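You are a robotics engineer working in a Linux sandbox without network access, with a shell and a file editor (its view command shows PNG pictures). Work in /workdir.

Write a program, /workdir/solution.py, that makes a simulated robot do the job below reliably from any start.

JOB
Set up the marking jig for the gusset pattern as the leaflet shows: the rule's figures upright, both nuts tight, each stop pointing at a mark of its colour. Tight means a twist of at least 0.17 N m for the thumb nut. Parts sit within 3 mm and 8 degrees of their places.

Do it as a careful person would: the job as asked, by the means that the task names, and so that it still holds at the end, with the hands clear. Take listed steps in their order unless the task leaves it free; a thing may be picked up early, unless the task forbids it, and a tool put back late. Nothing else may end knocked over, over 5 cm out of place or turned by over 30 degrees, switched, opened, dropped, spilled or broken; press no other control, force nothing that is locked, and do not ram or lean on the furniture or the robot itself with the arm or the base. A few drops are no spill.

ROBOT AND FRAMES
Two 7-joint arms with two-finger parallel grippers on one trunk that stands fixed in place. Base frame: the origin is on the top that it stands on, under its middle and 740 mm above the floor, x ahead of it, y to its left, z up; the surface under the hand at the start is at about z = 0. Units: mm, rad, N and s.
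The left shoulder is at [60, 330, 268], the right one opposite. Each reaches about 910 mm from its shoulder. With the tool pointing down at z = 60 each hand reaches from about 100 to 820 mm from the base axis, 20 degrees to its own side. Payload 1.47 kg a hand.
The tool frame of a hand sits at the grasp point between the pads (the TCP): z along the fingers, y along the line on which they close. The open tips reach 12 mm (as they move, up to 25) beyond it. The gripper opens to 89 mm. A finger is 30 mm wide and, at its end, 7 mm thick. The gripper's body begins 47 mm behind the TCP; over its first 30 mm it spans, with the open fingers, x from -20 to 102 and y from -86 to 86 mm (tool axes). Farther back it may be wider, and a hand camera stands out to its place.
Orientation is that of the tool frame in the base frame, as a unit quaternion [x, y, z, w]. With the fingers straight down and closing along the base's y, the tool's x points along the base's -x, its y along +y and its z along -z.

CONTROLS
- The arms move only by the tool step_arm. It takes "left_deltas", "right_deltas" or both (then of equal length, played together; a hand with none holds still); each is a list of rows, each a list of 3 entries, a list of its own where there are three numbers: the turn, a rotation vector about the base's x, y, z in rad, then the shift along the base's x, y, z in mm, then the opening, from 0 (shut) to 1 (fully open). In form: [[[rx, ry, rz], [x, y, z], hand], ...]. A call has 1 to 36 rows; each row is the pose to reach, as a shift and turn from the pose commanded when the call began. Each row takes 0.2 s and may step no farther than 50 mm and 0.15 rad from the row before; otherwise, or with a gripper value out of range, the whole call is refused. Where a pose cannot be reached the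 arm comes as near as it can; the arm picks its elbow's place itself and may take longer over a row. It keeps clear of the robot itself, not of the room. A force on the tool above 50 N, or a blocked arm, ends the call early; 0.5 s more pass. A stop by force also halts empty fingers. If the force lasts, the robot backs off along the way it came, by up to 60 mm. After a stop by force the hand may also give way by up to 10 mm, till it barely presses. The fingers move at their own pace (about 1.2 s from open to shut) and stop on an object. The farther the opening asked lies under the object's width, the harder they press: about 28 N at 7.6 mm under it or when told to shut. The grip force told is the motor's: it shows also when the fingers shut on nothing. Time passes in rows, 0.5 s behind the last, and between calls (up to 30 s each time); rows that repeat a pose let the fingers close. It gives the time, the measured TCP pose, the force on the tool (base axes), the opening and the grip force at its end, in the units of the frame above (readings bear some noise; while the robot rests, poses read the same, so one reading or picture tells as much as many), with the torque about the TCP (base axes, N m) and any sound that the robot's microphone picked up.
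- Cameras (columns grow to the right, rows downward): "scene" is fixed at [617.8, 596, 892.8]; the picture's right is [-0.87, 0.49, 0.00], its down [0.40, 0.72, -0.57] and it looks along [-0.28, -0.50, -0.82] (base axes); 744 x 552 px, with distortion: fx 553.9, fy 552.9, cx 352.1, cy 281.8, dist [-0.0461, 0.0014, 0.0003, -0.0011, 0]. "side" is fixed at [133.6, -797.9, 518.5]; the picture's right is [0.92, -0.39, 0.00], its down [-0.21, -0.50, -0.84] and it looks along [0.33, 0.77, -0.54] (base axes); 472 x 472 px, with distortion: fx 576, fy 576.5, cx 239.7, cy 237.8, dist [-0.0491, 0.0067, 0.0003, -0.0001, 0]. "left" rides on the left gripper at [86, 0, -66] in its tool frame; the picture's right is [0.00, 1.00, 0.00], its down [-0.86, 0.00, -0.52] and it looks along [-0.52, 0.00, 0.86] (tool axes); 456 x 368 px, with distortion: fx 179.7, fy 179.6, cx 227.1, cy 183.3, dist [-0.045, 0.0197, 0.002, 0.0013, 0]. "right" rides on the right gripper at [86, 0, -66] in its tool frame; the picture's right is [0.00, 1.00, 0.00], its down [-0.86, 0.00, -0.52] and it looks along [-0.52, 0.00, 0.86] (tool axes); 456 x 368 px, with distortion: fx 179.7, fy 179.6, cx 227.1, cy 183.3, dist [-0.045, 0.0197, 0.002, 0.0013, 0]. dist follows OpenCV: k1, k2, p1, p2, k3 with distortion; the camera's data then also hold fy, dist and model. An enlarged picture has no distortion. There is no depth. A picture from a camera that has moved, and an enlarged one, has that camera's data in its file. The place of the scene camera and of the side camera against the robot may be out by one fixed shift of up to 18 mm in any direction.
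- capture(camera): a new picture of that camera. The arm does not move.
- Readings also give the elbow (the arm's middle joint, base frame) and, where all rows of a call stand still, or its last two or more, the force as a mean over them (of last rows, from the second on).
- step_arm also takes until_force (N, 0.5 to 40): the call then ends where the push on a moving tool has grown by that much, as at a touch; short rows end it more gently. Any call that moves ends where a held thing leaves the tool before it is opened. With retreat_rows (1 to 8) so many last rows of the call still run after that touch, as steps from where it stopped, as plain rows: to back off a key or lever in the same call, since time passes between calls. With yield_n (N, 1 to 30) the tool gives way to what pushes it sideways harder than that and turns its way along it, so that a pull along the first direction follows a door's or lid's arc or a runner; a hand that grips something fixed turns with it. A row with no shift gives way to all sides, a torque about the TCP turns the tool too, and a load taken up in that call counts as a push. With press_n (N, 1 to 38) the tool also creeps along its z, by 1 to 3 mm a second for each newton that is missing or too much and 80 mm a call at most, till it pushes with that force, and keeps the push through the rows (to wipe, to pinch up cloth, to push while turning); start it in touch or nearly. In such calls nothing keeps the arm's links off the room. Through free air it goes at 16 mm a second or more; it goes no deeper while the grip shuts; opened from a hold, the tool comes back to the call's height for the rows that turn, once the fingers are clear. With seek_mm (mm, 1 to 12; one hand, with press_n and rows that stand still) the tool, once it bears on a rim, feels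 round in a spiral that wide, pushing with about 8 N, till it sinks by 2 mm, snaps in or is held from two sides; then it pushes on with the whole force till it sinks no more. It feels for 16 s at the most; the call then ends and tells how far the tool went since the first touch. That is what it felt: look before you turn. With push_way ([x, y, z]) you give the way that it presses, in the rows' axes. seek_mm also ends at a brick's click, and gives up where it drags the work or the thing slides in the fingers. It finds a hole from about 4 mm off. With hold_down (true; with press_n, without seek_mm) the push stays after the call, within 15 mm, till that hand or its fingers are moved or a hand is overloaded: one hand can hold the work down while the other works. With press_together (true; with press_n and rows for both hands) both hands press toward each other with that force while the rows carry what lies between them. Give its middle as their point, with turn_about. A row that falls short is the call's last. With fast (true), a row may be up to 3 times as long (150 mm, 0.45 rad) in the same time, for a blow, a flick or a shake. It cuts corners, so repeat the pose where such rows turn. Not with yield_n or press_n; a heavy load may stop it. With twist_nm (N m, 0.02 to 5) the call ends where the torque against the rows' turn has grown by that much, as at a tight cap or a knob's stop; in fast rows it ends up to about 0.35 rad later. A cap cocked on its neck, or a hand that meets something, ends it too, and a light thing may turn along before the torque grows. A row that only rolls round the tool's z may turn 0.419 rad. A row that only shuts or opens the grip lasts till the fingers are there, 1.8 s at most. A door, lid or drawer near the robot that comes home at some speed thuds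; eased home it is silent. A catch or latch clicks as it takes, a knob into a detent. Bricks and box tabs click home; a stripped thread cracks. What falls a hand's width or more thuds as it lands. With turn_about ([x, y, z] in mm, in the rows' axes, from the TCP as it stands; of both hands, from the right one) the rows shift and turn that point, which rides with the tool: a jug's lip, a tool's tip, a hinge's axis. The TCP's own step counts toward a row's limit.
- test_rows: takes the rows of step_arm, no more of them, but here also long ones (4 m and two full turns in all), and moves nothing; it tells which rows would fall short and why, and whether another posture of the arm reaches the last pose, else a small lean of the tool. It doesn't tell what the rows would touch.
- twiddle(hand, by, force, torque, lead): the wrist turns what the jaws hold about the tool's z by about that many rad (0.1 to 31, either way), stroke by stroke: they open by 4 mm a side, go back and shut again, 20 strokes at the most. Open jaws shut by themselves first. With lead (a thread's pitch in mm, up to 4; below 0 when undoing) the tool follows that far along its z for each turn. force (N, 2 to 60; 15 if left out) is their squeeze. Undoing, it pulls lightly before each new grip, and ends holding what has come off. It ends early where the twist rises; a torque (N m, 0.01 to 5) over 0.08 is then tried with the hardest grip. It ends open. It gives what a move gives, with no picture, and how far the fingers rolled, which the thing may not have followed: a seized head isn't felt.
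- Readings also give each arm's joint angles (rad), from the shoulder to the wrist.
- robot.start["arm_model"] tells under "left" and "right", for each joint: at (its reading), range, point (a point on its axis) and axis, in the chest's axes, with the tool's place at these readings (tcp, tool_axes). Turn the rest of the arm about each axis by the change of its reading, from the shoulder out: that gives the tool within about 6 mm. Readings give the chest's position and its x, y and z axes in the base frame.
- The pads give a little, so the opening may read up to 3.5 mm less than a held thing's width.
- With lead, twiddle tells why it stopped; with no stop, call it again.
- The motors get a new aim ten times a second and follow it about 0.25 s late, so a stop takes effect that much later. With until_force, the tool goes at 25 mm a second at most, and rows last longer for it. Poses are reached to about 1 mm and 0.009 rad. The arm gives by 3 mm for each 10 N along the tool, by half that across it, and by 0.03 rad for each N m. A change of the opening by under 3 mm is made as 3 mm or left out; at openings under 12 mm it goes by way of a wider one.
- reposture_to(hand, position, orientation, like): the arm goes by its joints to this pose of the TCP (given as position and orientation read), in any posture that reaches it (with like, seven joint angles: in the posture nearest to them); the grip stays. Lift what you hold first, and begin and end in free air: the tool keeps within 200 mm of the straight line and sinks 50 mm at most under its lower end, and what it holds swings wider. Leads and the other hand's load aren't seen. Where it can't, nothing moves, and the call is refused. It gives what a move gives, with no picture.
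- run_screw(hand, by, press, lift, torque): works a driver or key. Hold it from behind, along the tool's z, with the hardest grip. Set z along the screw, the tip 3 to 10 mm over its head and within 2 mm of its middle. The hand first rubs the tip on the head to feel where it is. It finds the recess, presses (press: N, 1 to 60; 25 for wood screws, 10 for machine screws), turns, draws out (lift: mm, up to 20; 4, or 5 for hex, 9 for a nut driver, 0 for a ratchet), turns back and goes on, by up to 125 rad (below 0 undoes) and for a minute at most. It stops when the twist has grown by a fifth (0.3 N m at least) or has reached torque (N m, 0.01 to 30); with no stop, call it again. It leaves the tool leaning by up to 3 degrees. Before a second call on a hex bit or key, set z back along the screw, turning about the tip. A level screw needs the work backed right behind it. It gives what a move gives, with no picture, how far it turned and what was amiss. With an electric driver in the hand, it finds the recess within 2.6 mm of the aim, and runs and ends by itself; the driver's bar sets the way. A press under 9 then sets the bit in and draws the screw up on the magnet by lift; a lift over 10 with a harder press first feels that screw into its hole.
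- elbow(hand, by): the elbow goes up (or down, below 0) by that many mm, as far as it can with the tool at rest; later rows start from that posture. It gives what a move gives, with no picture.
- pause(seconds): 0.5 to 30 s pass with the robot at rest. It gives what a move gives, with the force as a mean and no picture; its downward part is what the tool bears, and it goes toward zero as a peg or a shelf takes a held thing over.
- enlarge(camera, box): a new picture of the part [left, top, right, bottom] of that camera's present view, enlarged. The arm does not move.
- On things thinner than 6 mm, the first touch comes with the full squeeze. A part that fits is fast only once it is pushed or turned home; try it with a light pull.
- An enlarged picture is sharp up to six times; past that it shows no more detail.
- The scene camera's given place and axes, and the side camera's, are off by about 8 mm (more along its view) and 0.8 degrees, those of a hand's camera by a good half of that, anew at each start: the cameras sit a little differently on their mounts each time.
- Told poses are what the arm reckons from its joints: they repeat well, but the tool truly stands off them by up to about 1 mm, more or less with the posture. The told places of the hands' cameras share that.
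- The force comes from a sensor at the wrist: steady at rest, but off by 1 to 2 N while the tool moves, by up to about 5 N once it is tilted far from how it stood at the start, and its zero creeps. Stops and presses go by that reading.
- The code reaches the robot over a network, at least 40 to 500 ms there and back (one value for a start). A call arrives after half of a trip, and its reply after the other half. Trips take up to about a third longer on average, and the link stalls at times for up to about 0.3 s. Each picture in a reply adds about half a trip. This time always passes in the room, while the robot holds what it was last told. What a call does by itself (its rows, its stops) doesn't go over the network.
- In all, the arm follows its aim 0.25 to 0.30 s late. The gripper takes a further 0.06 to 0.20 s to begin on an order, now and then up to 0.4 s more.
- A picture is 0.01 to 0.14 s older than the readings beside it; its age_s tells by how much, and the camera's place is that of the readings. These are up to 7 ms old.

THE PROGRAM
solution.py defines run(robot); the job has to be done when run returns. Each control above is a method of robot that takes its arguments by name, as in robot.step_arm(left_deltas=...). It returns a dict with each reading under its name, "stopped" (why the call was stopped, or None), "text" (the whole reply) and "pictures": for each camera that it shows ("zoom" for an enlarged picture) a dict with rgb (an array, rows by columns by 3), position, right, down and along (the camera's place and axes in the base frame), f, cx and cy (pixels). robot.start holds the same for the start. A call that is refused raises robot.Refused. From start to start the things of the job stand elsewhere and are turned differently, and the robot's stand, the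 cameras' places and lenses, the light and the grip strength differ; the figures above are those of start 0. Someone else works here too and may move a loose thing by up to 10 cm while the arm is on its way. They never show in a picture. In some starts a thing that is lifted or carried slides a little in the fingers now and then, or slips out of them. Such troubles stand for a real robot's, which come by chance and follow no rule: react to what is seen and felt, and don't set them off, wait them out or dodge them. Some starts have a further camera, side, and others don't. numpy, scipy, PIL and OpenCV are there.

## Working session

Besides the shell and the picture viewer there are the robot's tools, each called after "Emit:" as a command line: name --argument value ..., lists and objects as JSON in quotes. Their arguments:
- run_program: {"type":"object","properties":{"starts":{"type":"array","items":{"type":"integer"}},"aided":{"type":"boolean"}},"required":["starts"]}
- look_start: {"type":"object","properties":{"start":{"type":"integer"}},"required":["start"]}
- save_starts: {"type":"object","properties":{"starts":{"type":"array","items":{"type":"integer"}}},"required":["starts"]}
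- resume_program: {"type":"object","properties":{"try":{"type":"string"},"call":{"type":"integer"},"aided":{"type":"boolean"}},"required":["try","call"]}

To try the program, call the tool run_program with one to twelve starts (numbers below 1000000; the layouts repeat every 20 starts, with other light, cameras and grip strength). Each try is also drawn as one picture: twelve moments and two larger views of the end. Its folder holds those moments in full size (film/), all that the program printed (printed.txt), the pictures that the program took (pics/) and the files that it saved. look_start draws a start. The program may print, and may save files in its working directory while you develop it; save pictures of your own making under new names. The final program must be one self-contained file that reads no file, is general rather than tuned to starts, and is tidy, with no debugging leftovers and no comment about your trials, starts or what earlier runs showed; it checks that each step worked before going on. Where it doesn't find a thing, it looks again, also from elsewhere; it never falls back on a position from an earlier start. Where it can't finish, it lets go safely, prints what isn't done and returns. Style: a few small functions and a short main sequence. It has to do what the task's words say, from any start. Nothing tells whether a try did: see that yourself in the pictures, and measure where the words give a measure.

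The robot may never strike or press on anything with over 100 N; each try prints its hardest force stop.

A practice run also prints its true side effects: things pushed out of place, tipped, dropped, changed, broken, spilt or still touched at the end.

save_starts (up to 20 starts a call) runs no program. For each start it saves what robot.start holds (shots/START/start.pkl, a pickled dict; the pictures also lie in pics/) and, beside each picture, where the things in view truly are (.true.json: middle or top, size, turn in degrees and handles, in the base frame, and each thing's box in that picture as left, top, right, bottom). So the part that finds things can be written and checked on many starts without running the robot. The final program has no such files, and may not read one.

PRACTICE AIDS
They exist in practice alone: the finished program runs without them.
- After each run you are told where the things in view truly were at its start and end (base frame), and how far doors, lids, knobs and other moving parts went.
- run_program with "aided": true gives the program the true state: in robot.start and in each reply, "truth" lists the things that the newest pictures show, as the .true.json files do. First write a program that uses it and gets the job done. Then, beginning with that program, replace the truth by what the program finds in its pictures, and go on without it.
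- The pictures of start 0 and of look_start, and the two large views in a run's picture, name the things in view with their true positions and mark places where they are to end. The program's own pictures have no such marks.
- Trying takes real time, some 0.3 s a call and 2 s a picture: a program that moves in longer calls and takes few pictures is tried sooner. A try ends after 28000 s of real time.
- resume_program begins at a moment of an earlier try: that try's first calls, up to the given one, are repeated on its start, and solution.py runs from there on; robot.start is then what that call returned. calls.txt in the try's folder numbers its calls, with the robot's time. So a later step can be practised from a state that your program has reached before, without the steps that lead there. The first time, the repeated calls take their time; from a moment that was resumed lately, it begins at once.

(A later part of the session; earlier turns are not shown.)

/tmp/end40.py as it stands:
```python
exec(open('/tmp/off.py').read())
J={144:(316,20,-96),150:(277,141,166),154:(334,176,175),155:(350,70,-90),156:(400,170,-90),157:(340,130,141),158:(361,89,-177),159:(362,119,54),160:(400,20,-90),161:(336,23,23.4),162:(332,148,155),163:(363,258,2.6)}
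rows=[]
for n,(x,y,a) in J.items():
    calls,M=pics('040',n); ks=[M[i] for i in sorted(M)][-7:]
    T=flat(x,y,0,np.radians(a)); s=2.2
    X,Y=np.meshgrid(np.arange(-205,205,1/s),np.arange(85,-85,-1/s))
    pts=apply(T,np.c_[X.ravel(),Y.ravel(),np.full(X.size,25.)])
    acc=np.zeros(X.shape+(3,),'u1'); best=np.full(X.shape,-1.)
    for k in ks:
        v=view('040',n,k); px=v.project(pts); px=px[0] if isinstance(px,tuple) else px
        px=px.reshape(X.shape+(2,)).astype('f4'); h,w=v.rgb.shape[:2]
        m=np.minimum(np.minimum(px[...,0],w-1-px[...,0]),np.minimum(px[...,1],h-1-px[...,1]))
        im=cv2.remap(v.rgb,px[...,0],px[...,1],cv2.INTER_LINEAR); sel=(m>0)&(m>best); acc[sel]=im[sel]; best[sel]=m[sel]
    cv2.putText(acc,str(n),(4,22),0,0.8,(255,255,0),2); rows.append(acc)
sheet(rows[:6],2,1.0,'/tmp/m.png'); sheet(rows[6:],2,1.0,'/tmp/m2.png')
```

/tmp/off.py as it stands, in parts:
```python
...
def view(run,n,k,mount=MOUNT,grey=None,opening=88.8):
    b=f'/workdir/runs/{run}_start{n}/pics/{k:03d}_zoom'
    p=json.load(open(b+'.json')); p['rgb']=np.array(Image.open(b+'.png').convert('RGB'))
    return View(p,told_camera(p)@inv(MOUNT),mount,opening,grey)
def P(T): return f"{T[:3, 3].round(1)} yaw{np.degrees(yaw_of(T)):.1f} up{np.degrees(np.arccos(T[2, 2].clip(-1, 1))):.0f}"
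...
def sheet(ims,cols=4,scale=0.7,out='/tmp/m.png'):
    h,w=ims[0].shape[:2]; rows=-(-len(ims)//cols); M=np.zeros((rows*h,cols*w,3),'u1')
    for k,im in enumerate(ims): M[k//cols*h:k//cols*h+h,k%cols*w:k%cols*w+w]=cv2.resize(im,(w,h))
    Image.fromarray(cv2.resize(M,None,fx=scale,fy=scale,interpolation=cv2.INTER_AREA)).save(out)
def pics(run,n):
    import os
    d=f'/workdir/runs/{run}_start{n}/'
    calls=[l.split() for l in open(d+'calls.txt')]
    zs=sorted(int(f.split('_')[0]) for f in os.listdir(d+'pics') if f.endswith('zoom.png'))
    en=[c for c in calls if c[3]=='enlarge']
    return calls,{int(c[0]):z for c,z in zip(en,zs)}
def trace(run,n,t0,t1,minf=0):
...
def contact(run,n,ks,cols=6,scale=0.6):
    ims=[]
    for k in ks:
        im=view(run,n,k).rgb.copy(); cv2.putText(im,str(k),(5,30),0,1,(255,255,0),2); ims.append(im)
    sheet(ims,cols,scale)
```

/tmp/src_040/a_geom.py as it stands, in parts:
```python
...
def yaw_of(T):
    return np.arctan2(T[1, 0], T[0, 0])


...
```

View /tmp/m.png

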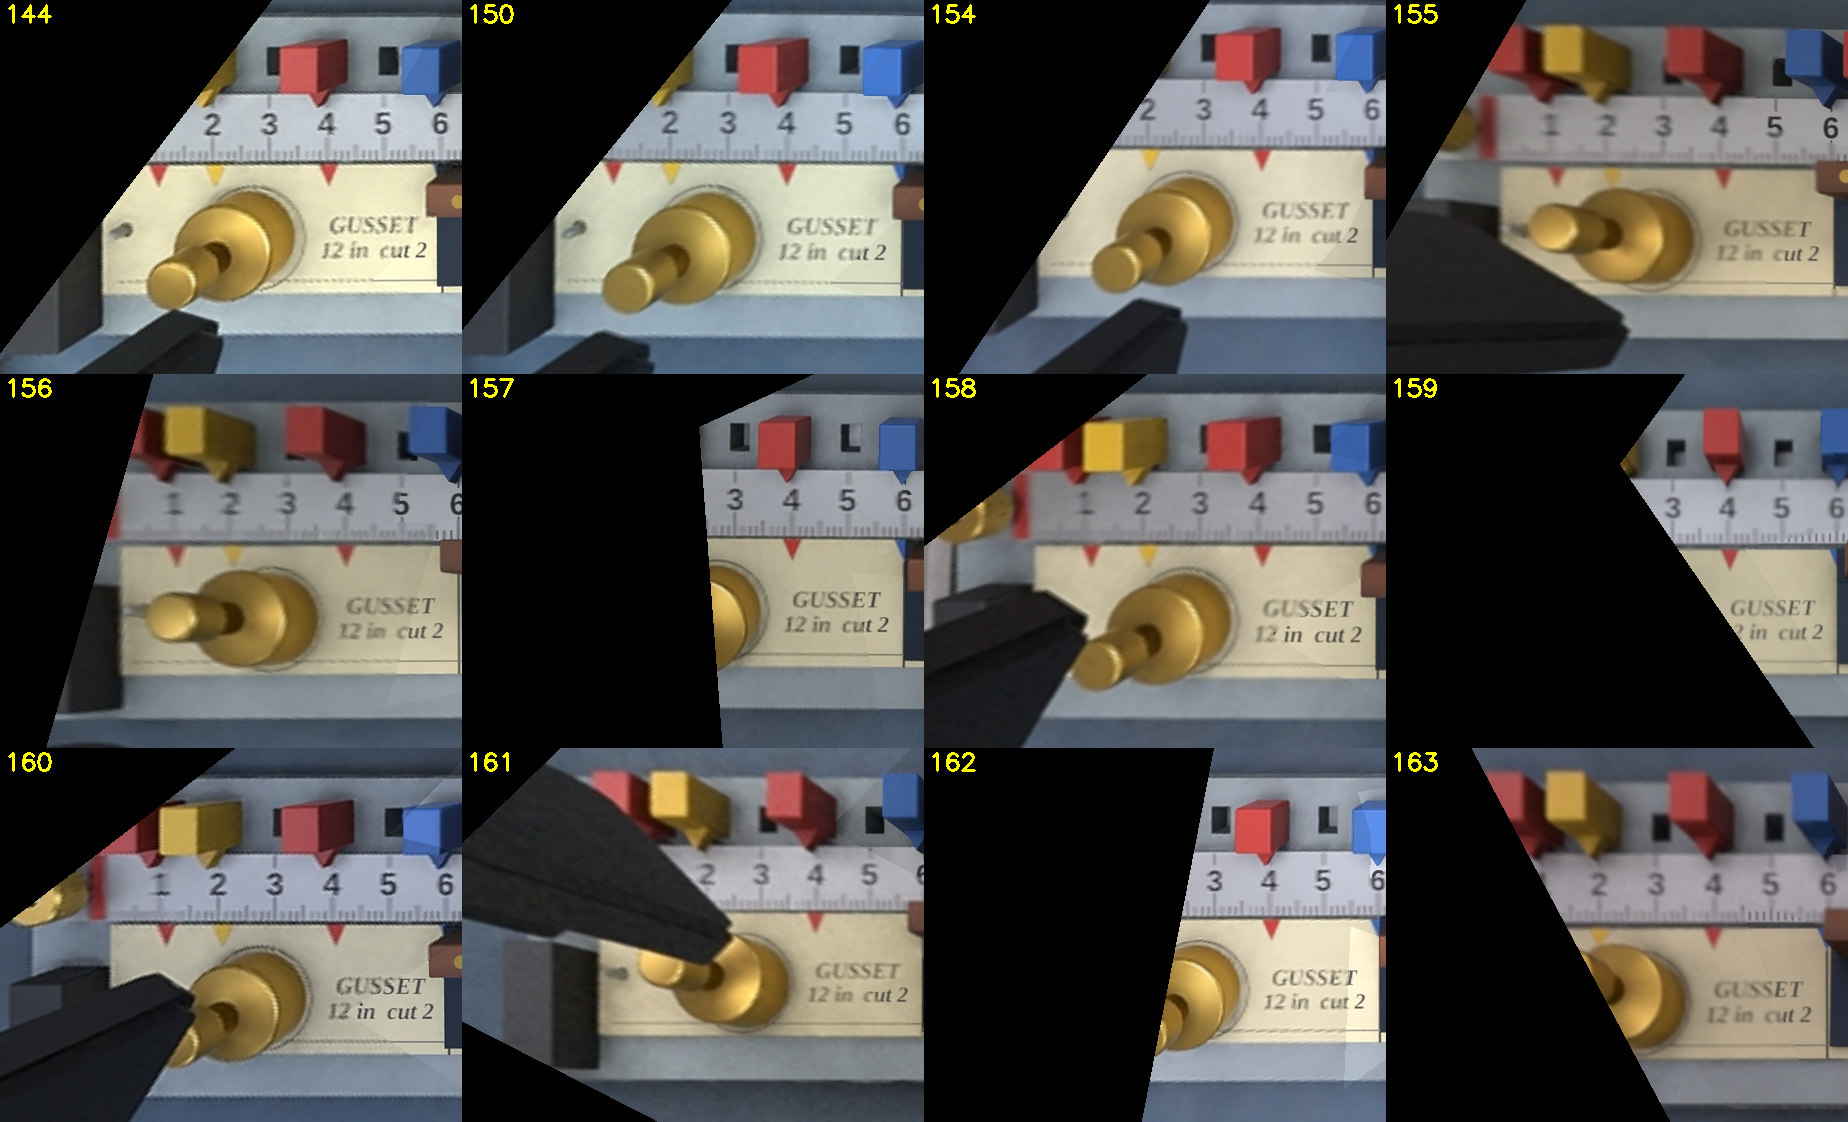

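```bash
cd /workdir; export OMP_NUM_THREADS=1; python - <<'EOF'
s=open('/tmp/end40.py').read()
s=s.replace("ks=[M[i] for i in sorted(M)][-7:]","ids=sorted(M); groups=np.split(ids,np.flatnonzero(np.diff(ids)>1)+1); ks=[M[i] for i in [g for g in groups if len(g)>=4][-3]]")
s=s.replace("np.arange(-205,205,1/s)","np.arange(-205,5,1/s)").replace("sheet(rows[:6],2,1.0,'/tmp/m.png'); sheet(rows[6:],2,1.0,'/tmp/m2.png')","sheet(rows,4,1.0,'/tmp/m.png')")
exec(s)
EOF
grep -n "TIGHT" src/*.py | head -3; sed -n 117,123p src/b_shapes.py
```

```text
src/h_work.py:210:STUD_THREAD, TIGHT = 6, 0.17
src/h_work.py:242:    firm = any(arm.stroke(start, sweep, TIGHT) for _ in range(int(2 * np.pi * (STUD_THREAD + 2) / sweep)))
    waists=[((0, 0, 8.9), (3, 12, 4.4), 1, 0), ((0, 0, 6.95), (5, 5, 6.95), 2, 1)],
    rests=[(up, 5.5) for up in (Z, X, -X)], entry=6, lean=1, leeway=4.8)
FENCE = Kind(
    "fence", 1, Shape([block(0, 0, 10.75, 27.75, 0.2, 17.9), peg(-15), peg(15)]),
    colours=("dark", "pale"), likeness=2, twins=flips((0, 0, 9.05), Y, 2 * Y, -Y),
    waists=[((0, 0, 9), (10.75, 16, 8.8), 0, 0), ((0, 0, 9), (10.75, 27.75, 8.8), 1, 0.3),
            ((7.6, 0, 9), (3.1, 16, 8.85), 2, 1)],
```

View /tmp/m.png

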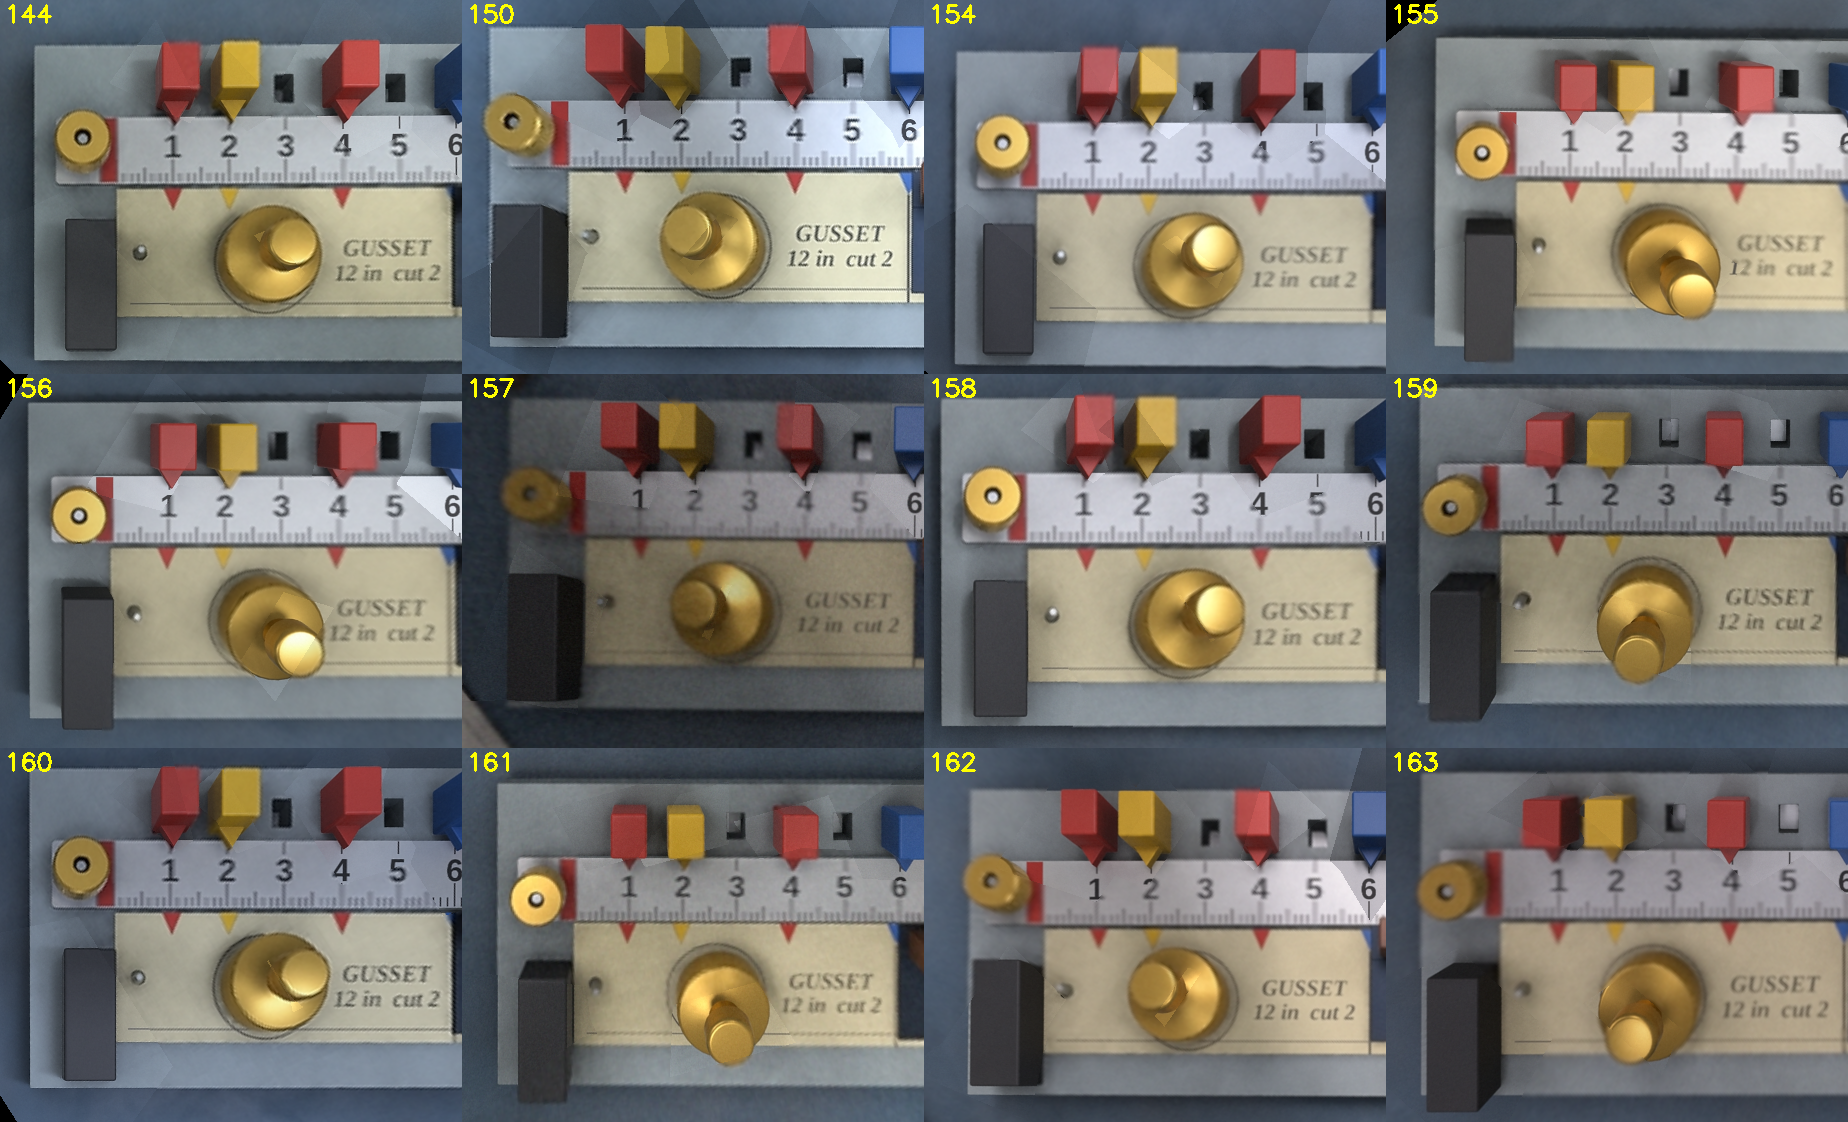

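```bash
cd /workdir; export OMP_NUM_THREADS=1; sed -n 30,60p /tmp/off.py; python - <<'EOF'
exec(open('/tmp/off.py').read())
# an overview (take_stock) shows as zoom pictures from high up: list when they happen
for n in (154,156,157,161,163):
    calls,M=pics('040',n); t={int(c[0]):float(c[1]) for c in calls}
    hi=[t[i] for i in sorted(M) if view('040',n,M[i]).tool[2,3]>330]
    g=np.split(hi,np.flatnonzero(np.diff(hi)>60)+1)
    print(n,[(x[0],x[-1],len(x)) for x in g], open(f'/workdir/runs/040_start{n}/printed.txt').read().split('\n'))
EOF
```

```text
                v=view(run,n,M[i])
                if v.f>minf: print(line,'|',i,c[1],M[i],P(v.tool),f'f{v.f:.0f}'); line=''; ks.append(M[i])
            else: line+={'twiddle':'W'}.get(c[3],c[3][0])
    return ks
def contact(run,n,ks,cols=6,scale=0.6):
    ims=[]
    for k in ks:
        im=view(run,n,k).rgb.copy(); cv2.putText(im,str(k),(5,30),0,1,(255,255,0),2); ims.append(im)
    sheet(ims,cols,scale)
154 [(np.float64(15.8), np.float64(43.3), 8), (np.float64(256.5), np.float64(283.7), 8), (np.float64(1746.3), np.float64(1772.2), 8)] ['Trying again: the left hand was stopped on its way or lost its load.', 'Trying again: the nut did not come up.', 'Trying again: the left hand was stopped on its way or lost its load.', 'Trying again: the red stop has slipped.', 'The jig is set up.', '']
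156 [(np.float64(23.7), np.float64(46.3), 8)] ['Trying again: the pattern has slipped.', 'The jig is set up.', '']
157 [(np.float64(22.7), np.float64(42.2), 8)] ['Trying again: the weight did not come up.', 'The jig is set up.', '']
161 [(np.float64(14.2), np.float64(35.6), 8), (np.float64(363.4), np.float64(384.3), 8), (np.float64(1847.4), np.float64(1868.5), 8)] ['Trying again: the left hand was stopped on its way or lost its load.', 'Trying again: the left hand was stopped on its way or lost its load.', "Trying again: the fingers don't get around the weight.", 'The jig is set up.', '']
163 [(np.float64(16.9), np.float64(44.0), 8), (np.float64(2362.1), np.float64(2388.7), 8)] ['Trying again: the try square does not lie as expected.', 'The jig is set up.', '']
```

```bash
cd /workdir; cmp solution.py runs/040_start163/solution.py && echo same; grep -n "#" solution.py | cut -c1-150; grep -n -i -E "open\(|pickle|truth|trial|start [0-9]|run0|debug|/tmp|/workdir|imwrite|\.save" solution.py; grep -n "print(" solution.py; sed -n 1,25p solution.py; tail -85 solution.py
```

```text
same
14:# ---------------------------------------------------------------- poses (4 x 4, mm)
83:# ---------------------------------------------------------------- shapes made of convex solids
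207:# ---------------------------------------------------------------- the things of the job
272:WALL = Shape([box((205, 300), (-1500, 1500), (0, 1500))])  # from the leaflet's foot
285:    colours: tuple         # its own, then those of its trim
286:    waists: list = ()      # boxes that can be gripped: middle, half sizes, the axis to shut along, and a cost
287:    likeness: int = 1      # how many turns about z leave it the same
288:    rests: list = ()       # for putting it aside: directions that may point up, each with how far it may then drop
289:    entry: float = 0.0     # how far above its seat it meets the jig's studs, pins or slots
290:    slack: tuple = (0, 0)  # how far short a finger's touch may stop the hand in taking and in fitting it
291:    release: float = -1.5  # down to what height over its seat it is lowered, unless something touches first
292:    lean: float = 62.0     # how many degrees the hand may lean in fitting it
293:    bite: float = 0.0      # how far under a flat strip the fingertips reach to hold it by its edges
294:    squeeze: float = 8.0   # how far under its width the fingers are told to shut
295:    leeway: float = 2.3    # how far off its place it may be seen to sit
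296:    marks: tuple = ()      # points where the trim's colours tell its ends apart
297:    twins: list = ()       # turns that leave its body where it is and move only what stands out from it
380:# ---------------------------------------------------------------- pictures
385:# Materials in light and shade, against the jig's grey: log(red / green), log(blue / green), log(brightness).
465:# ---------------------------------------------------------------- fitting shapes to pictures
582:# ---------------------------------------------------------------- finding things by their colours
855:# ---------------------------------------------------------------- one arm
858:NEAR = 7  # a waypoint counts as reached from this far off
1095:# ---------------------------------------------------------------- the bench, and moving about it
1254:# ---------------------------------------------------------------- taking stock
1352:    known = [part for part in bench.parts if part.place is None or not part.kind.bite]  # parts may lie on fitted strips
1417:# ---------------------------------------------------------------- choosing how to move a part
1701:# ---------------------------------------------------------------- moving a part
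1747:    if part.kind.bite and lean_of(grasp.pose) > 20:  # the pads' corners have to come right down beside the strip
1908:# ---------------------------------------------------------------- the nuts
1954:# ---------------------------------------------------------------- the job
1905:            print(f"Trying again: {trouble}.")
2014:            print(f"Looking again: {trouble}.")
2037:        print("The jig is set up.")
2040:        print(f"Not done: {trouble}. Still to be fitted: {', '.join(undone) or 'nothing'}.")
"""Set up the gusset marking jig as its leaflet shows."""
import contextlib
import copy
import functools
import itertools
import operator
from dataclasses import dataclass

import cv2
import numpy as np
from scipy.spatial import ConvexHull
from scipy.spatial.transform import Rotation

# ---------------------------------------------------------------- poses (4 x 4, mm)

X, Y, Z = np.eye(3)
inv = np.linalg.inv
norm = np.linalg.norm
first = operator.itemgetter(0)


def pose(shift=(0, 0, 0), turn=(0, 0, 0)):
    T = np.eye(4)
    T[:3, :3] = cv2.Rodrigues(np.array(turn, float))[0]
    T[:3, 3] = shift
    arm = min(bench.arms, key=lambda arm: arm.distance_to(pattern.centre) + 200 * arm.parked)
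    views = []
    for turn in (0, 90, -90, 45):
        look_from(bench, arm, pattern.centre, 260, turn)
        views += [arm.zoom(apply(pattern.pose, (x, 20, 2)), 85) for x in (-65, 65)]
        T = fit(pattern.shape, pattern.pose, views, (2, 2, 0.5, 0.1, 0.1, 0.5), bench.beside(pattern))
        slots = {kind: SLOTS[marks_seen(kind.colours, apply(T, PATTERN.marks), views) > 0.45] for kind in STOPS}
        if all(len(slots[kind]) == kind.count for kind in STOPS):
            return slots
    bench.forget(pattern)
    raise Trouble("the pattern's marks could not be read")


def disturbed(bench):
    """Look over the jig from two sides; returns the parts that have left their places."""
    found = []
    for side in (-1, 1):
        parts = [part for part in bench.parts if part.place is not None and part.kind not in (RULE, PATTERN, NUT)
                 and side * (part.place[0, 3] - 1) > 0]
        middle = apply(bench.jig.pose, (90 * side, 0, 20))
        arm, shots = min(bench.arms, key=lambda arm: arm.distance_to(middle) + 200 * arm.parked), []
        for turn in (-70, 70):
            look_from(bench, arm, middle, 280, turn)
            shots.append([arm.zoom(middle, 150)] + [arm.zoom(p.centre, 1.15 * p.shape.radius + 15) for p in parts])
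        wide_views, *close_views = map(list, zip(*shots))
        follow_jig(bench, wide_views)
        for part, views in zip(parts, close_views):
            merit, T = refit(part.kind, part.pose, views, bench.beside(part), (1.5, 1.5, 1, 2, 2, 2))
            turned_round = better_twin(part.kind, T, views, bench.beside(part), 5) is not None
            if merit < 0.55 or turned_round or offset(part.kind, T, part.pose) > part.kind.leeway:
                found.append(part)
    return found


def recheck(bench):
    """See that all parts are still in their places, and put back those that aren't."""
    for _ in range(2):
        strays = disturbed(bench)
        for part in strays:
            bench.forget(part)
            persist(bench, put_in_place, part.kind, part.place)
        if not strays:
            break


def persist(bench, step, *arguments):
    """Do a step of the job; after trouble, take stock anew and try again."""
    for attempt in range(4):
        try:
            if attempt or not bench.trays:
                take_stock(bench, attempt)
            return step(bench, *arguments)
        except Trouble as trouble:
            if attempt == 3:
                raise
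            print(f"Looking again: {trouble}.")


def assemble(bench):
    """The leaflet's steps, in its order."""
    persist(bench, put_in_place, RULE, flat(0, 23, 20))
    for x in (-168, 168):
        persist(bench, screw_on, x)
    persist(bench, put_in_place, FENCE, flat(-165, -40, 20))
    for kind, slots in persist(bench, lay_pattern).items():
        for x in slots:
            persist(bench, put_in_place, kind, flat(x, 52, 20))
    persist(bench, put_in_place, SQUARE, flat(38, -20.2, 22))
    for x in (-85, 108):
        persist(bench, put_in_place, WEIGHT, flat(x, -27, 22))
    persist(bench, put_in_place, PENCIL, flat(172, -45, 6))
    persist(bench, recheck)


def run(robot):
    bench = Bench(robot)
    try:
        assemble(bench)
        print("The jig is set up.")
    except Trouble as trouble:
        undone = [kind.name for kind in KINDS if bench.loose(kind) or kind in bench.missing()]
        print(f"Not done: {trouble}. Still to be fitted: {', '.join(undone) or 'nothing'}.")
    for arm in bench.arms:
        with contextlib.suppress(Trouble):
            park(bench, arm)
```

```bash
cd /workdir; export OMP_NUM_THREADS=1; python - <<'EOF'
exec(open('/tmp/off.py').read())
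for n,a,b in ((154,195,345),(154,1690,1830),(161,310,440),(161,1790,1920),(163,2290,2460)):
    print('==',n,a,b); ks=trace('040',n,a,b,minf=450)
EOF
```

```text
== 154 195 345
ptsp | 103 202.5 124 [ 390.6 -206.2  244.9] yaw-92.9 up180 f717
 | 104 203.1 125 [ 390.6 -206.2  244.9] yaw-92.9 up180 f848
 | 105 203.7 126 [ 390.6 -206.2  244.9] yaw-92.8 up180 f1074
 | 106 204.2 127 [ 390.6 -206.2  244.9] yaw-92.9 up180 f1060
 | 107 204.7 128 [ 390.6 -206.2  244.9] yaw-92.9 up180 f1066
 | 108 205.2 129 [ 390.6 -206.2  244.9] yaw-92.8 up180 f798
 | 109 205.8 130 [ 390.6 -206.2  244.9] yaw-92.8 up180 f1050
 | 110 206.3 131 [ 390.6 -206.2  244.9] yaw-92.9 up180 f1071
 | 111 206.9 132 [ 390.6 -206.2  244.9] yaw-92.9 up180 f1071
 | 112 207.4 133 [ 390.6 -206.2  244.9] yaw-92.8 up180 f1047
tsp | 117 215.1 139 [ 434.8 -141.8  245.1] yaw26.3 up180 f870
 | 118 215.7 140 [ 434.8 -141.8  245.1] yaw26.3 up180 f1072
 | 119 216.2 141 [ 434.8 -141.8  245.1] yaw26.3 up180 f1068
 | 120 216.8 142 [ 434.8 -141.8  245.1] yaw26.3 up180 f677
 | 121 217.3 143 [ 434.8 -141.8  245.1] yaw26.3 up180 f1062
 | 122 217.7 144 [ 434.8 -141.8  245.1] yaw26.3 up180 f974
 | 123 218.3 145 [ 434.8 -141.8  245.1] yaw26.3 up180 f783
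 | 124 218.8 146 [ 434.8 -141.8  245.1] yaw26.3 up180 f1065
 | 125 219.4 148 [ 434.8 -141.8  245.1] yaw26.3 up180 f940
 | 126 219.9 149 [ 434.8 -141.8  245.1] yaw26.3 up180 f940
tsp | 131 227.5 154 [ 356.5 -136.6  244.6] yaw147.0 up180 f482
 | 132 228.0 155 [ 356.4 -136.6  244.6] yaw147.0 up180 f936
 | 133 228.5 156 [ 356.4 -136.6  244.6] yaw147.0 up180 f1006
 | 134 229.0 157 [ 356.4 -136.6  244.6] yaw147.0 up180 f1055
 | 135 229.6 158 [ 356.4 -136.6  244.6] yaw147.0 up180 f1074
 | 136 230.1 159 [ 356.4 -136.6  244.6] yaw147.0 up180 f1069
 | 137 230.7 160 [ 356.4 -136.6  244.6] yaw147.0 up180 f1066
 | 138 231.2 162 [ 356.4 -136.6  244.6] yaw147.0 up180 f1071
 | 139 231.8 163 [ 356.4 -136.6  244.6] yaw147.0 up180 f1032
 | 140 232.2 164 [ 356.4 -136.6  244.6] yaw147.0 up180 f1072
tsptsrpeptsptsp | 165 290.5 192 [247.8 267.4 243.9] yaw-105.3 up180 f1066
 | 166 291.0 193 [247.8 267.4 243.9] yaw-105.3 up180 f699
tsp | 171 298.6 199 [303.4 321.8 243.6] yaw14.5 up180 f666
 | 172 299.2 200 [303.4 321.8 243.6] yaw14.5 up180 f1072
tsp | 177 306.9 205 [227.4 342.8 243.3] yaw134.8 up180 f924
 | 178 307.5 206 [227.4 342.8 243.3] yaw134.8 up180 f848
== 154 1690 1830
sp | 766 1698.0 825 [ 399.6 -363.6   75.8] yaw-89.9 up130 f599
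sp | 769 1702.3 828 [ 399.5 -364.2   45.4] yaw-90.2 up131 f604
ssstsp | 777 1715.5 836 [ 396.  -354.5  182.4] yaw-121.6 up180 f985
tsp | 782 1723.0 842 [ 420.4 -340.9  182.6] yaw-2.0 up180 f984
tsp | 787 1730.7 847 [ 397.  -325.3  183.2] yaw118.6 up180 f988
tttttssptsrpeptsptsrpeptsp | 823 1792.4 883 [ 400.2 -323.   180. ] yaw-96.1 up180 f984
tsp | 828 1800.2 888 [ 417.6 -300.6  181.1] yaw23.7 up180 f988
tsp | 833 1807.9 893 [ 389.4 -297.2  180.8] yaw144.1 up180 f982
== 161 310 440
sp | 200 312.9 229 [483.6 301.4  73. ] yaw-31.6 up168 f1074
ssstspssstsp | 214 337.4 244 [351.4 169.2 191.7] yaw-146.6 up180 f1072
tsp | 219 344.1 250 [380.  171.3 191.8] yaw-26.3 up180 f1072
tsp | 224 350.8 255 [363.4 194.7 191.8] yaw93.4 up180 f1071
tssptsrpeptsptsrpeptsp | 256 403.4 290 [209.5 199.8 180. ] yaw-136.5 up180 f1071
tsp | 261 410.0 295 [237.6 207.  180.2] yaw-16.5 up180 f1072
tsp | 266 416.6 300 [217.4 226.7 179.5] yaw103.6 up180 f1072
tttsp | 272 433.0 307 [545.9 296.1 154. ] yaw-18.4 up168 f1068
sp | 275 438.6 310 [540.8 295.7  74.6] yaw-15.9 up168 f1076
== 161 1790 1920
stspssstsrpeptsp | 936 1819.0 997 [ 243.9 -197.7  203.7] yaw-80.7 up180 f913
tsp | 941 1825.7 1003 [ 253.5 -170.6  203.8] yaw39.2 up180 f913
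tsp | 946 1832.4 1008 [ 225.5 -175.7  204. ] yaw159.2 up180 f917
tssptsrpeptsptsrpeptsp | 978 1887.5 1040 [ 259.8 -170.5  244.2] yaw-51.5 up180 f869
 | 979 1887.8 1041 [ 259.8 -170.5  244.2] yaw-51.5 up180 f1065
tsp | 984 1894.5 1046 [249.  -92.7 244.9] yaw68.7 up180 f1073
 | 985 1894.8 1047 [249.1 -92.7 245. ] yaw68.7 up180 f817
tsp | 990 1901.5 1052 [ 186.9 -142.1  244.3] yaw-171.7 up180 f1001
 | 991 1901.8 1053 [ 186.9 -142.1  244.3] yaw-171.7 up180 f1061
== 163 2290 2460
p | 1012 2290.9 1077 [485.7 322.2 162.9] yaw92.7 up180 f1072
tttsp | 1018 2299.8 1083 [246.7 -71.3 151. ] yaw-0.7 up180 f589
spssstsrpeptsp | 1035 2336.4 1100 [ 254.  -106.4  178.3] yaw-68.1 up180 f594
tsp | 1040 2344.8 1105 [258.  -78.  177.7] yaw51.9 up180 f593
tsp | 1045 2353.3 1110 [232.  -89.2 178.5] yaw171.8 up180 f596
tsptsrpeptsptssp | 1071 2402.8 1137 [211.  248.8 179.5] yaw-122.3 up180 f570
tsp | 1076 2411.2 1142 [236.5 262.1 179.5] yaw-2.6 up180 f568
tsp | 1081 2419.6 1147 [231.3 270.3 191.6] yaw117.6 up180 f566
tsrpeptsp | 1092 2442.0 1158 [349.7 -99.1 181.1] yaw-58.9 up180 f595
tsp | 1097 2450.2 1163 [350.  -70.6 181.5] yaw61.4 up180 f594
tsp | 1102 2458.6 1168 [325.6 -84.8 180.8] yaw-178.8 up180 f594
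```

```bash
cd /workdir; export OMP_NUM_THREADS=1; python - <<'EOF'
exec(open('/tmp/off.py').read())
print('154'); ks=trace('040',154,720,1064,minf=450); contact('040',154,ks,8,0.42); print(len(ks))
import shutil; shutil.copy('/tmp/m.png','/tmp/m2.png')
print('161'); ks=trace('040',161,295,560,minf=450); contact('040',161,ks,8,0.42); print(len(ks))
EOF
```

```text
154
sp | 326 723.6 369 [442.9 411.5  72. ] yaw79.1 up169 f1074
ssstspssstsp | 340 752.3 384 [381.7 284.5 191.6] yaw-125.5 up180 f1070
tsp | 345 760.0 389 [407.9 295.8 191.5] yaw-5.4 up180 f1070
tsp | 350 767.6 395 [385.2 312.3 191.9] yaw114.3 up180 f1070
tttssp | 357 795.9 402 [422.2 342.9 114.4] yaw-145.3 up120 f1072
sp | 360 801.6 405 [407.1 334.7  45.2] yaw-143.5 up120 f1074
ssstsp | 367 821.0 413 [273.3  57.7  57. ] yaw60.2 up150 f773
sp | 370 824.7 416 [273.3  56.9  38.2] yaw59.8 up150 f770
spsssp | 377 836.0 423 [287.   80.2 136. ] yaw59.9 up150 f1066
tttsp | 383 850.4 429 [227.7 -16.3 116. ] yaw60.6 up120 f1074
sp | 386 856.2 433 [236.8  -0.3  45.8] yaw60.1 up120 f1074
ssstsp | 393 872.4 440 [357.8  47.5  56.9] yaw29.8 up150 f776
sp | 396 876.1 443 [358.2  48.7  37.9] yaw30.0 up151 f784
spsssp | 403 888.1 450 [382.2  61.4 136. ] yaw30.0 up151 f1064
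tsrpeptttsp | 415 909.4 463 [345.4  38.9 142.4] yaw90.1 up180 f1071
sp | 418 915.6 466 [345.9  39.8  63. ] yaw92.7 up179 f1074
ssspssstsrpeptsp | 436 953.6 485 [328.6  35.2 191.2] yaw-165.6 up180 f1070
tsp | 441 961.2 490 [355.1  27.4 192.1] yaw-45.5 up180 f1070
tsp | 446 968.9 495 [349.2  55.  192. ] yaw74.3 up180 f1070
tsrpeptttsp | 458 994.7 507 [344.8  39.2 142.6] yaw0.5 up180 f1070
sp | 461 1000.9 510 [344.9  39.   63.2] yaw-2.0 up180 f1074
ssstsp | 468 1014.8 518 [164.6 166.8  87.5] yaw-5.1 up179 f758
sp | 472 1019.0 522 [165.3 167.1  68.6] yaw-5.1 up180 f757
spsssp | 480 1031.5 530 [164.  167.6 171.8] yaw-4.7 up179 f1070
24
161
tttsp | 197 307.4 226 [488.3 300.6 152.1] yaw-31.7 up168 f1068
sp | 200 312.9 229 [483.6 301.4  73. ] yaw-31.6 up168 f1074
ssstspssstsp | 214 337.4 244 [351.4 169.2 191.7] yaw-146.6 up180 f1072
tsp | 219 344.1 250 [380.  171.3 191.8] yaw-26.3 up180 f1072
tsp | 224 350.8 255 [363.4 194.7 191.8] yaw93.4 up180 f1071
tssptsrpeptsptsrpeptsp | 256 403.4 290 [209.5 199.8 180. ] yaw-136.5 up180 f1071
tsp | 261 410.0 295 [237.6 207.  180.2] yaw-16.5 up180 f1072
tsp | 266 416.6 300 [217.4 226.7 179.5] yaw103.6 up180 f1072
tttsp | 272 433.0 307 [545.9 296.1 154. ] yaw-18.4 up168 f1068
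sp | 275 438.6 310 [540.8 295.7  74.6] yaw-15.9 up168 f1076
ssstsp | 282 452.3 318 [169.8 -10.1  89. ] yaw-81.3 up180 f778
sp | 286 455.7 322 [170.2 -11.   70.9] yaw-81.7 up180 f777
spsssp | 294 466.6 330 [170.7 -11.1 174. ] yaw-81.7 up179 f1070
13
```

View /tmp/m2.png

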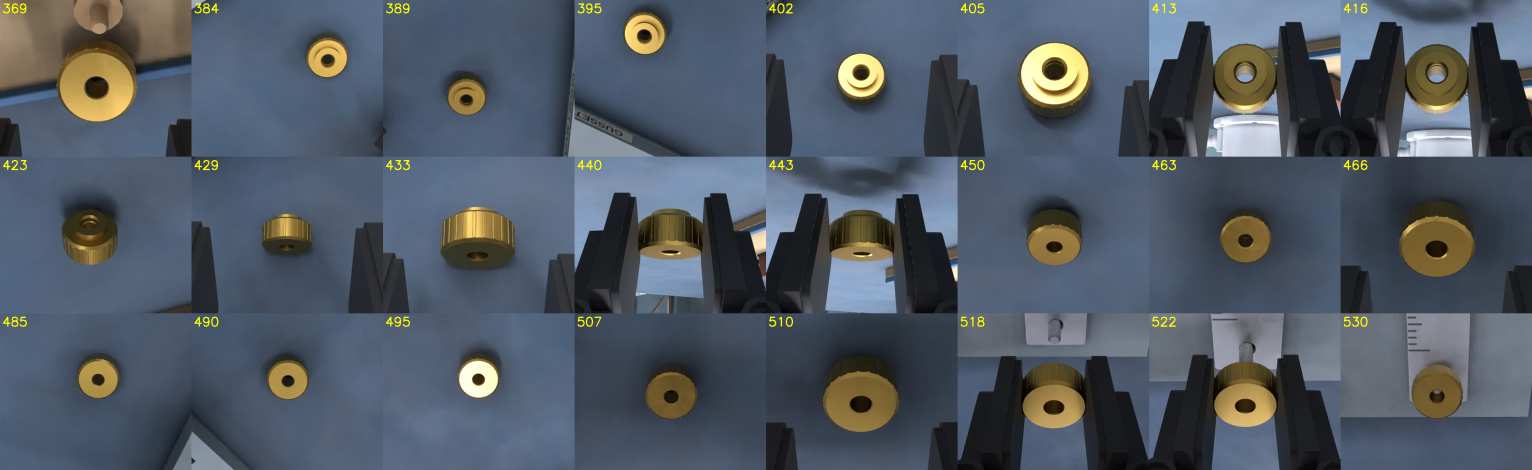

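View /tmp/m.png

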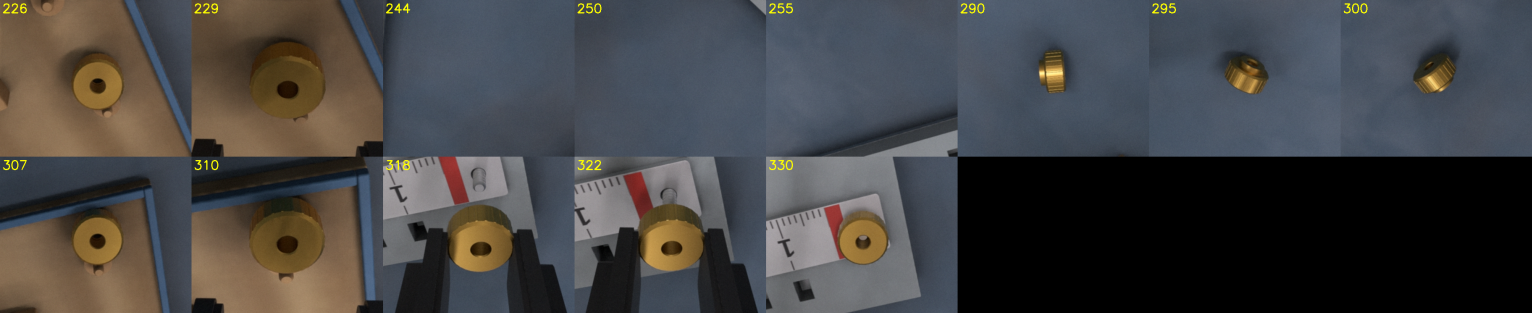

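```bash
cd /workdir; export OMP_NUM_THREADS=1; cat > /tmp/rt.py <<'EOF'
exec(open('/tmp/off.py').read())
# a relook after trouble = three pictures at about z 180..205 from yaws 120 degrees apart
ims=[]
for n,t0 in ((154,1320),(156,900),(157,1300),(161,700),(163,2200)):
    calls,M=pics('040',n); t={int(c[0]):float(c[1]) for c in calls}; ids=[i for i in sorted(M) if t[i]>t0]
    V=[view('040',n,M[i]) for i in ids]; k=2; 
    while k<len(V)-2:
        y=[np.degrees(yaw_of(v.tool)) for v in V[k:k+3]]
        if all(abs(abs((b-a+180)%360-180)-120)<6 for a,b in zip(y,y[1:])) and t[ids[k]]-t[ids[k-1]]>9:
            print(n,t[ids[k]],M[ids[k]],P(V[k].tool),'before:',t[ids[k-1]],P(V[k-1].tool))
            for j in (k-1,k):
                im=V[j].rgb.copy(); cv2.putText(im,f'{n} {t[ids[j]]:.0f}s',(5,36),0,1.2,(255,255,0),3); ims.append(im)
            k+=3
        else: k+=1
sheet(ims,8,0.45)
EOF
python /tmp/rt.py
```

```text
Traceback (most recent call last):
  File "/tmp/rt.py", line 15, in <module>
    sheet(ims,8,0.45)
    ~~~~~^^^^^^^^^^^^
  File "<string>", line 14, in sheet
IndexError: list index out of range
```

View /tmp/m.png

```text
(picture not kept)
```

```bash
cd /workdir; export OMP_NUM_THREADS=1; python - <<'EOF'
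s=open('/tmp/rt.py').read().replace("V=[view('040',n,M[i]) for i in ids]; k=2; ","ids=[i for i in ids if view('040',n,M[i]).f>450]; V=[view('040',n,M[i]) for i in ids]; k=2")
exec(s)
EOF
```

```text
154 1715.5 836 [ 396.  -354.5  182.4] yaw-121.6 up180 before: 1702.3 [ 399.5 -364.2   45.4] yaw-90.2 up131
154 1792.4 883 [ 400.2 -323.   180. ] yaw-96.1 up180 before: 1730.7 [ 397.  -325.3  183.2] yaw118.6 up180
157 1654.2 938 [ 217.5 -315.9  203.7] yaw-109.4 up180 before: 1623.8 [ 231.2 -297.4   87.2] yaw16.1 up170
161 1819.0 997 [ 243.9 -197.7  203.7] yaw-80.7 up180 before: 1783.7 [ 218.2 -339.3   88.4] yaw-135.8 up170
161 1961.6 1085 [ 221.9 -274.   185.6] yaw-96.1 up180 before: 1935.5 [ 222.6 -257.    89.2] yaw-162.0 up180
163 2336.4 1100 [ 254.  -106.4  178.3] yaw-68.1 up180 before: 2299.8 [246.7 -71.3 151. ] yaw-0.7 up180
163 2402.8 1137 [211.  248.8 179.5] yaw-122.3 up180 before: 2353.3 [232.  -89.2 178.5] yaw171.8 up180
163 2442.0 1158 [349.7 -99.1 181.1] yaw-58.9 up180 before: 2419.6 [231.3 270.3 191.6] yaw117.6 up180
```

View /tmp/m.png

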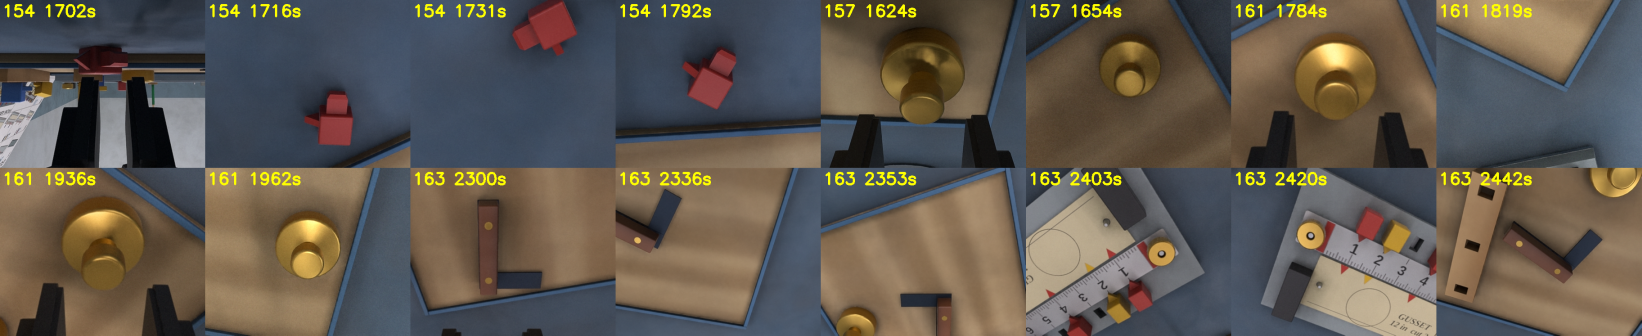

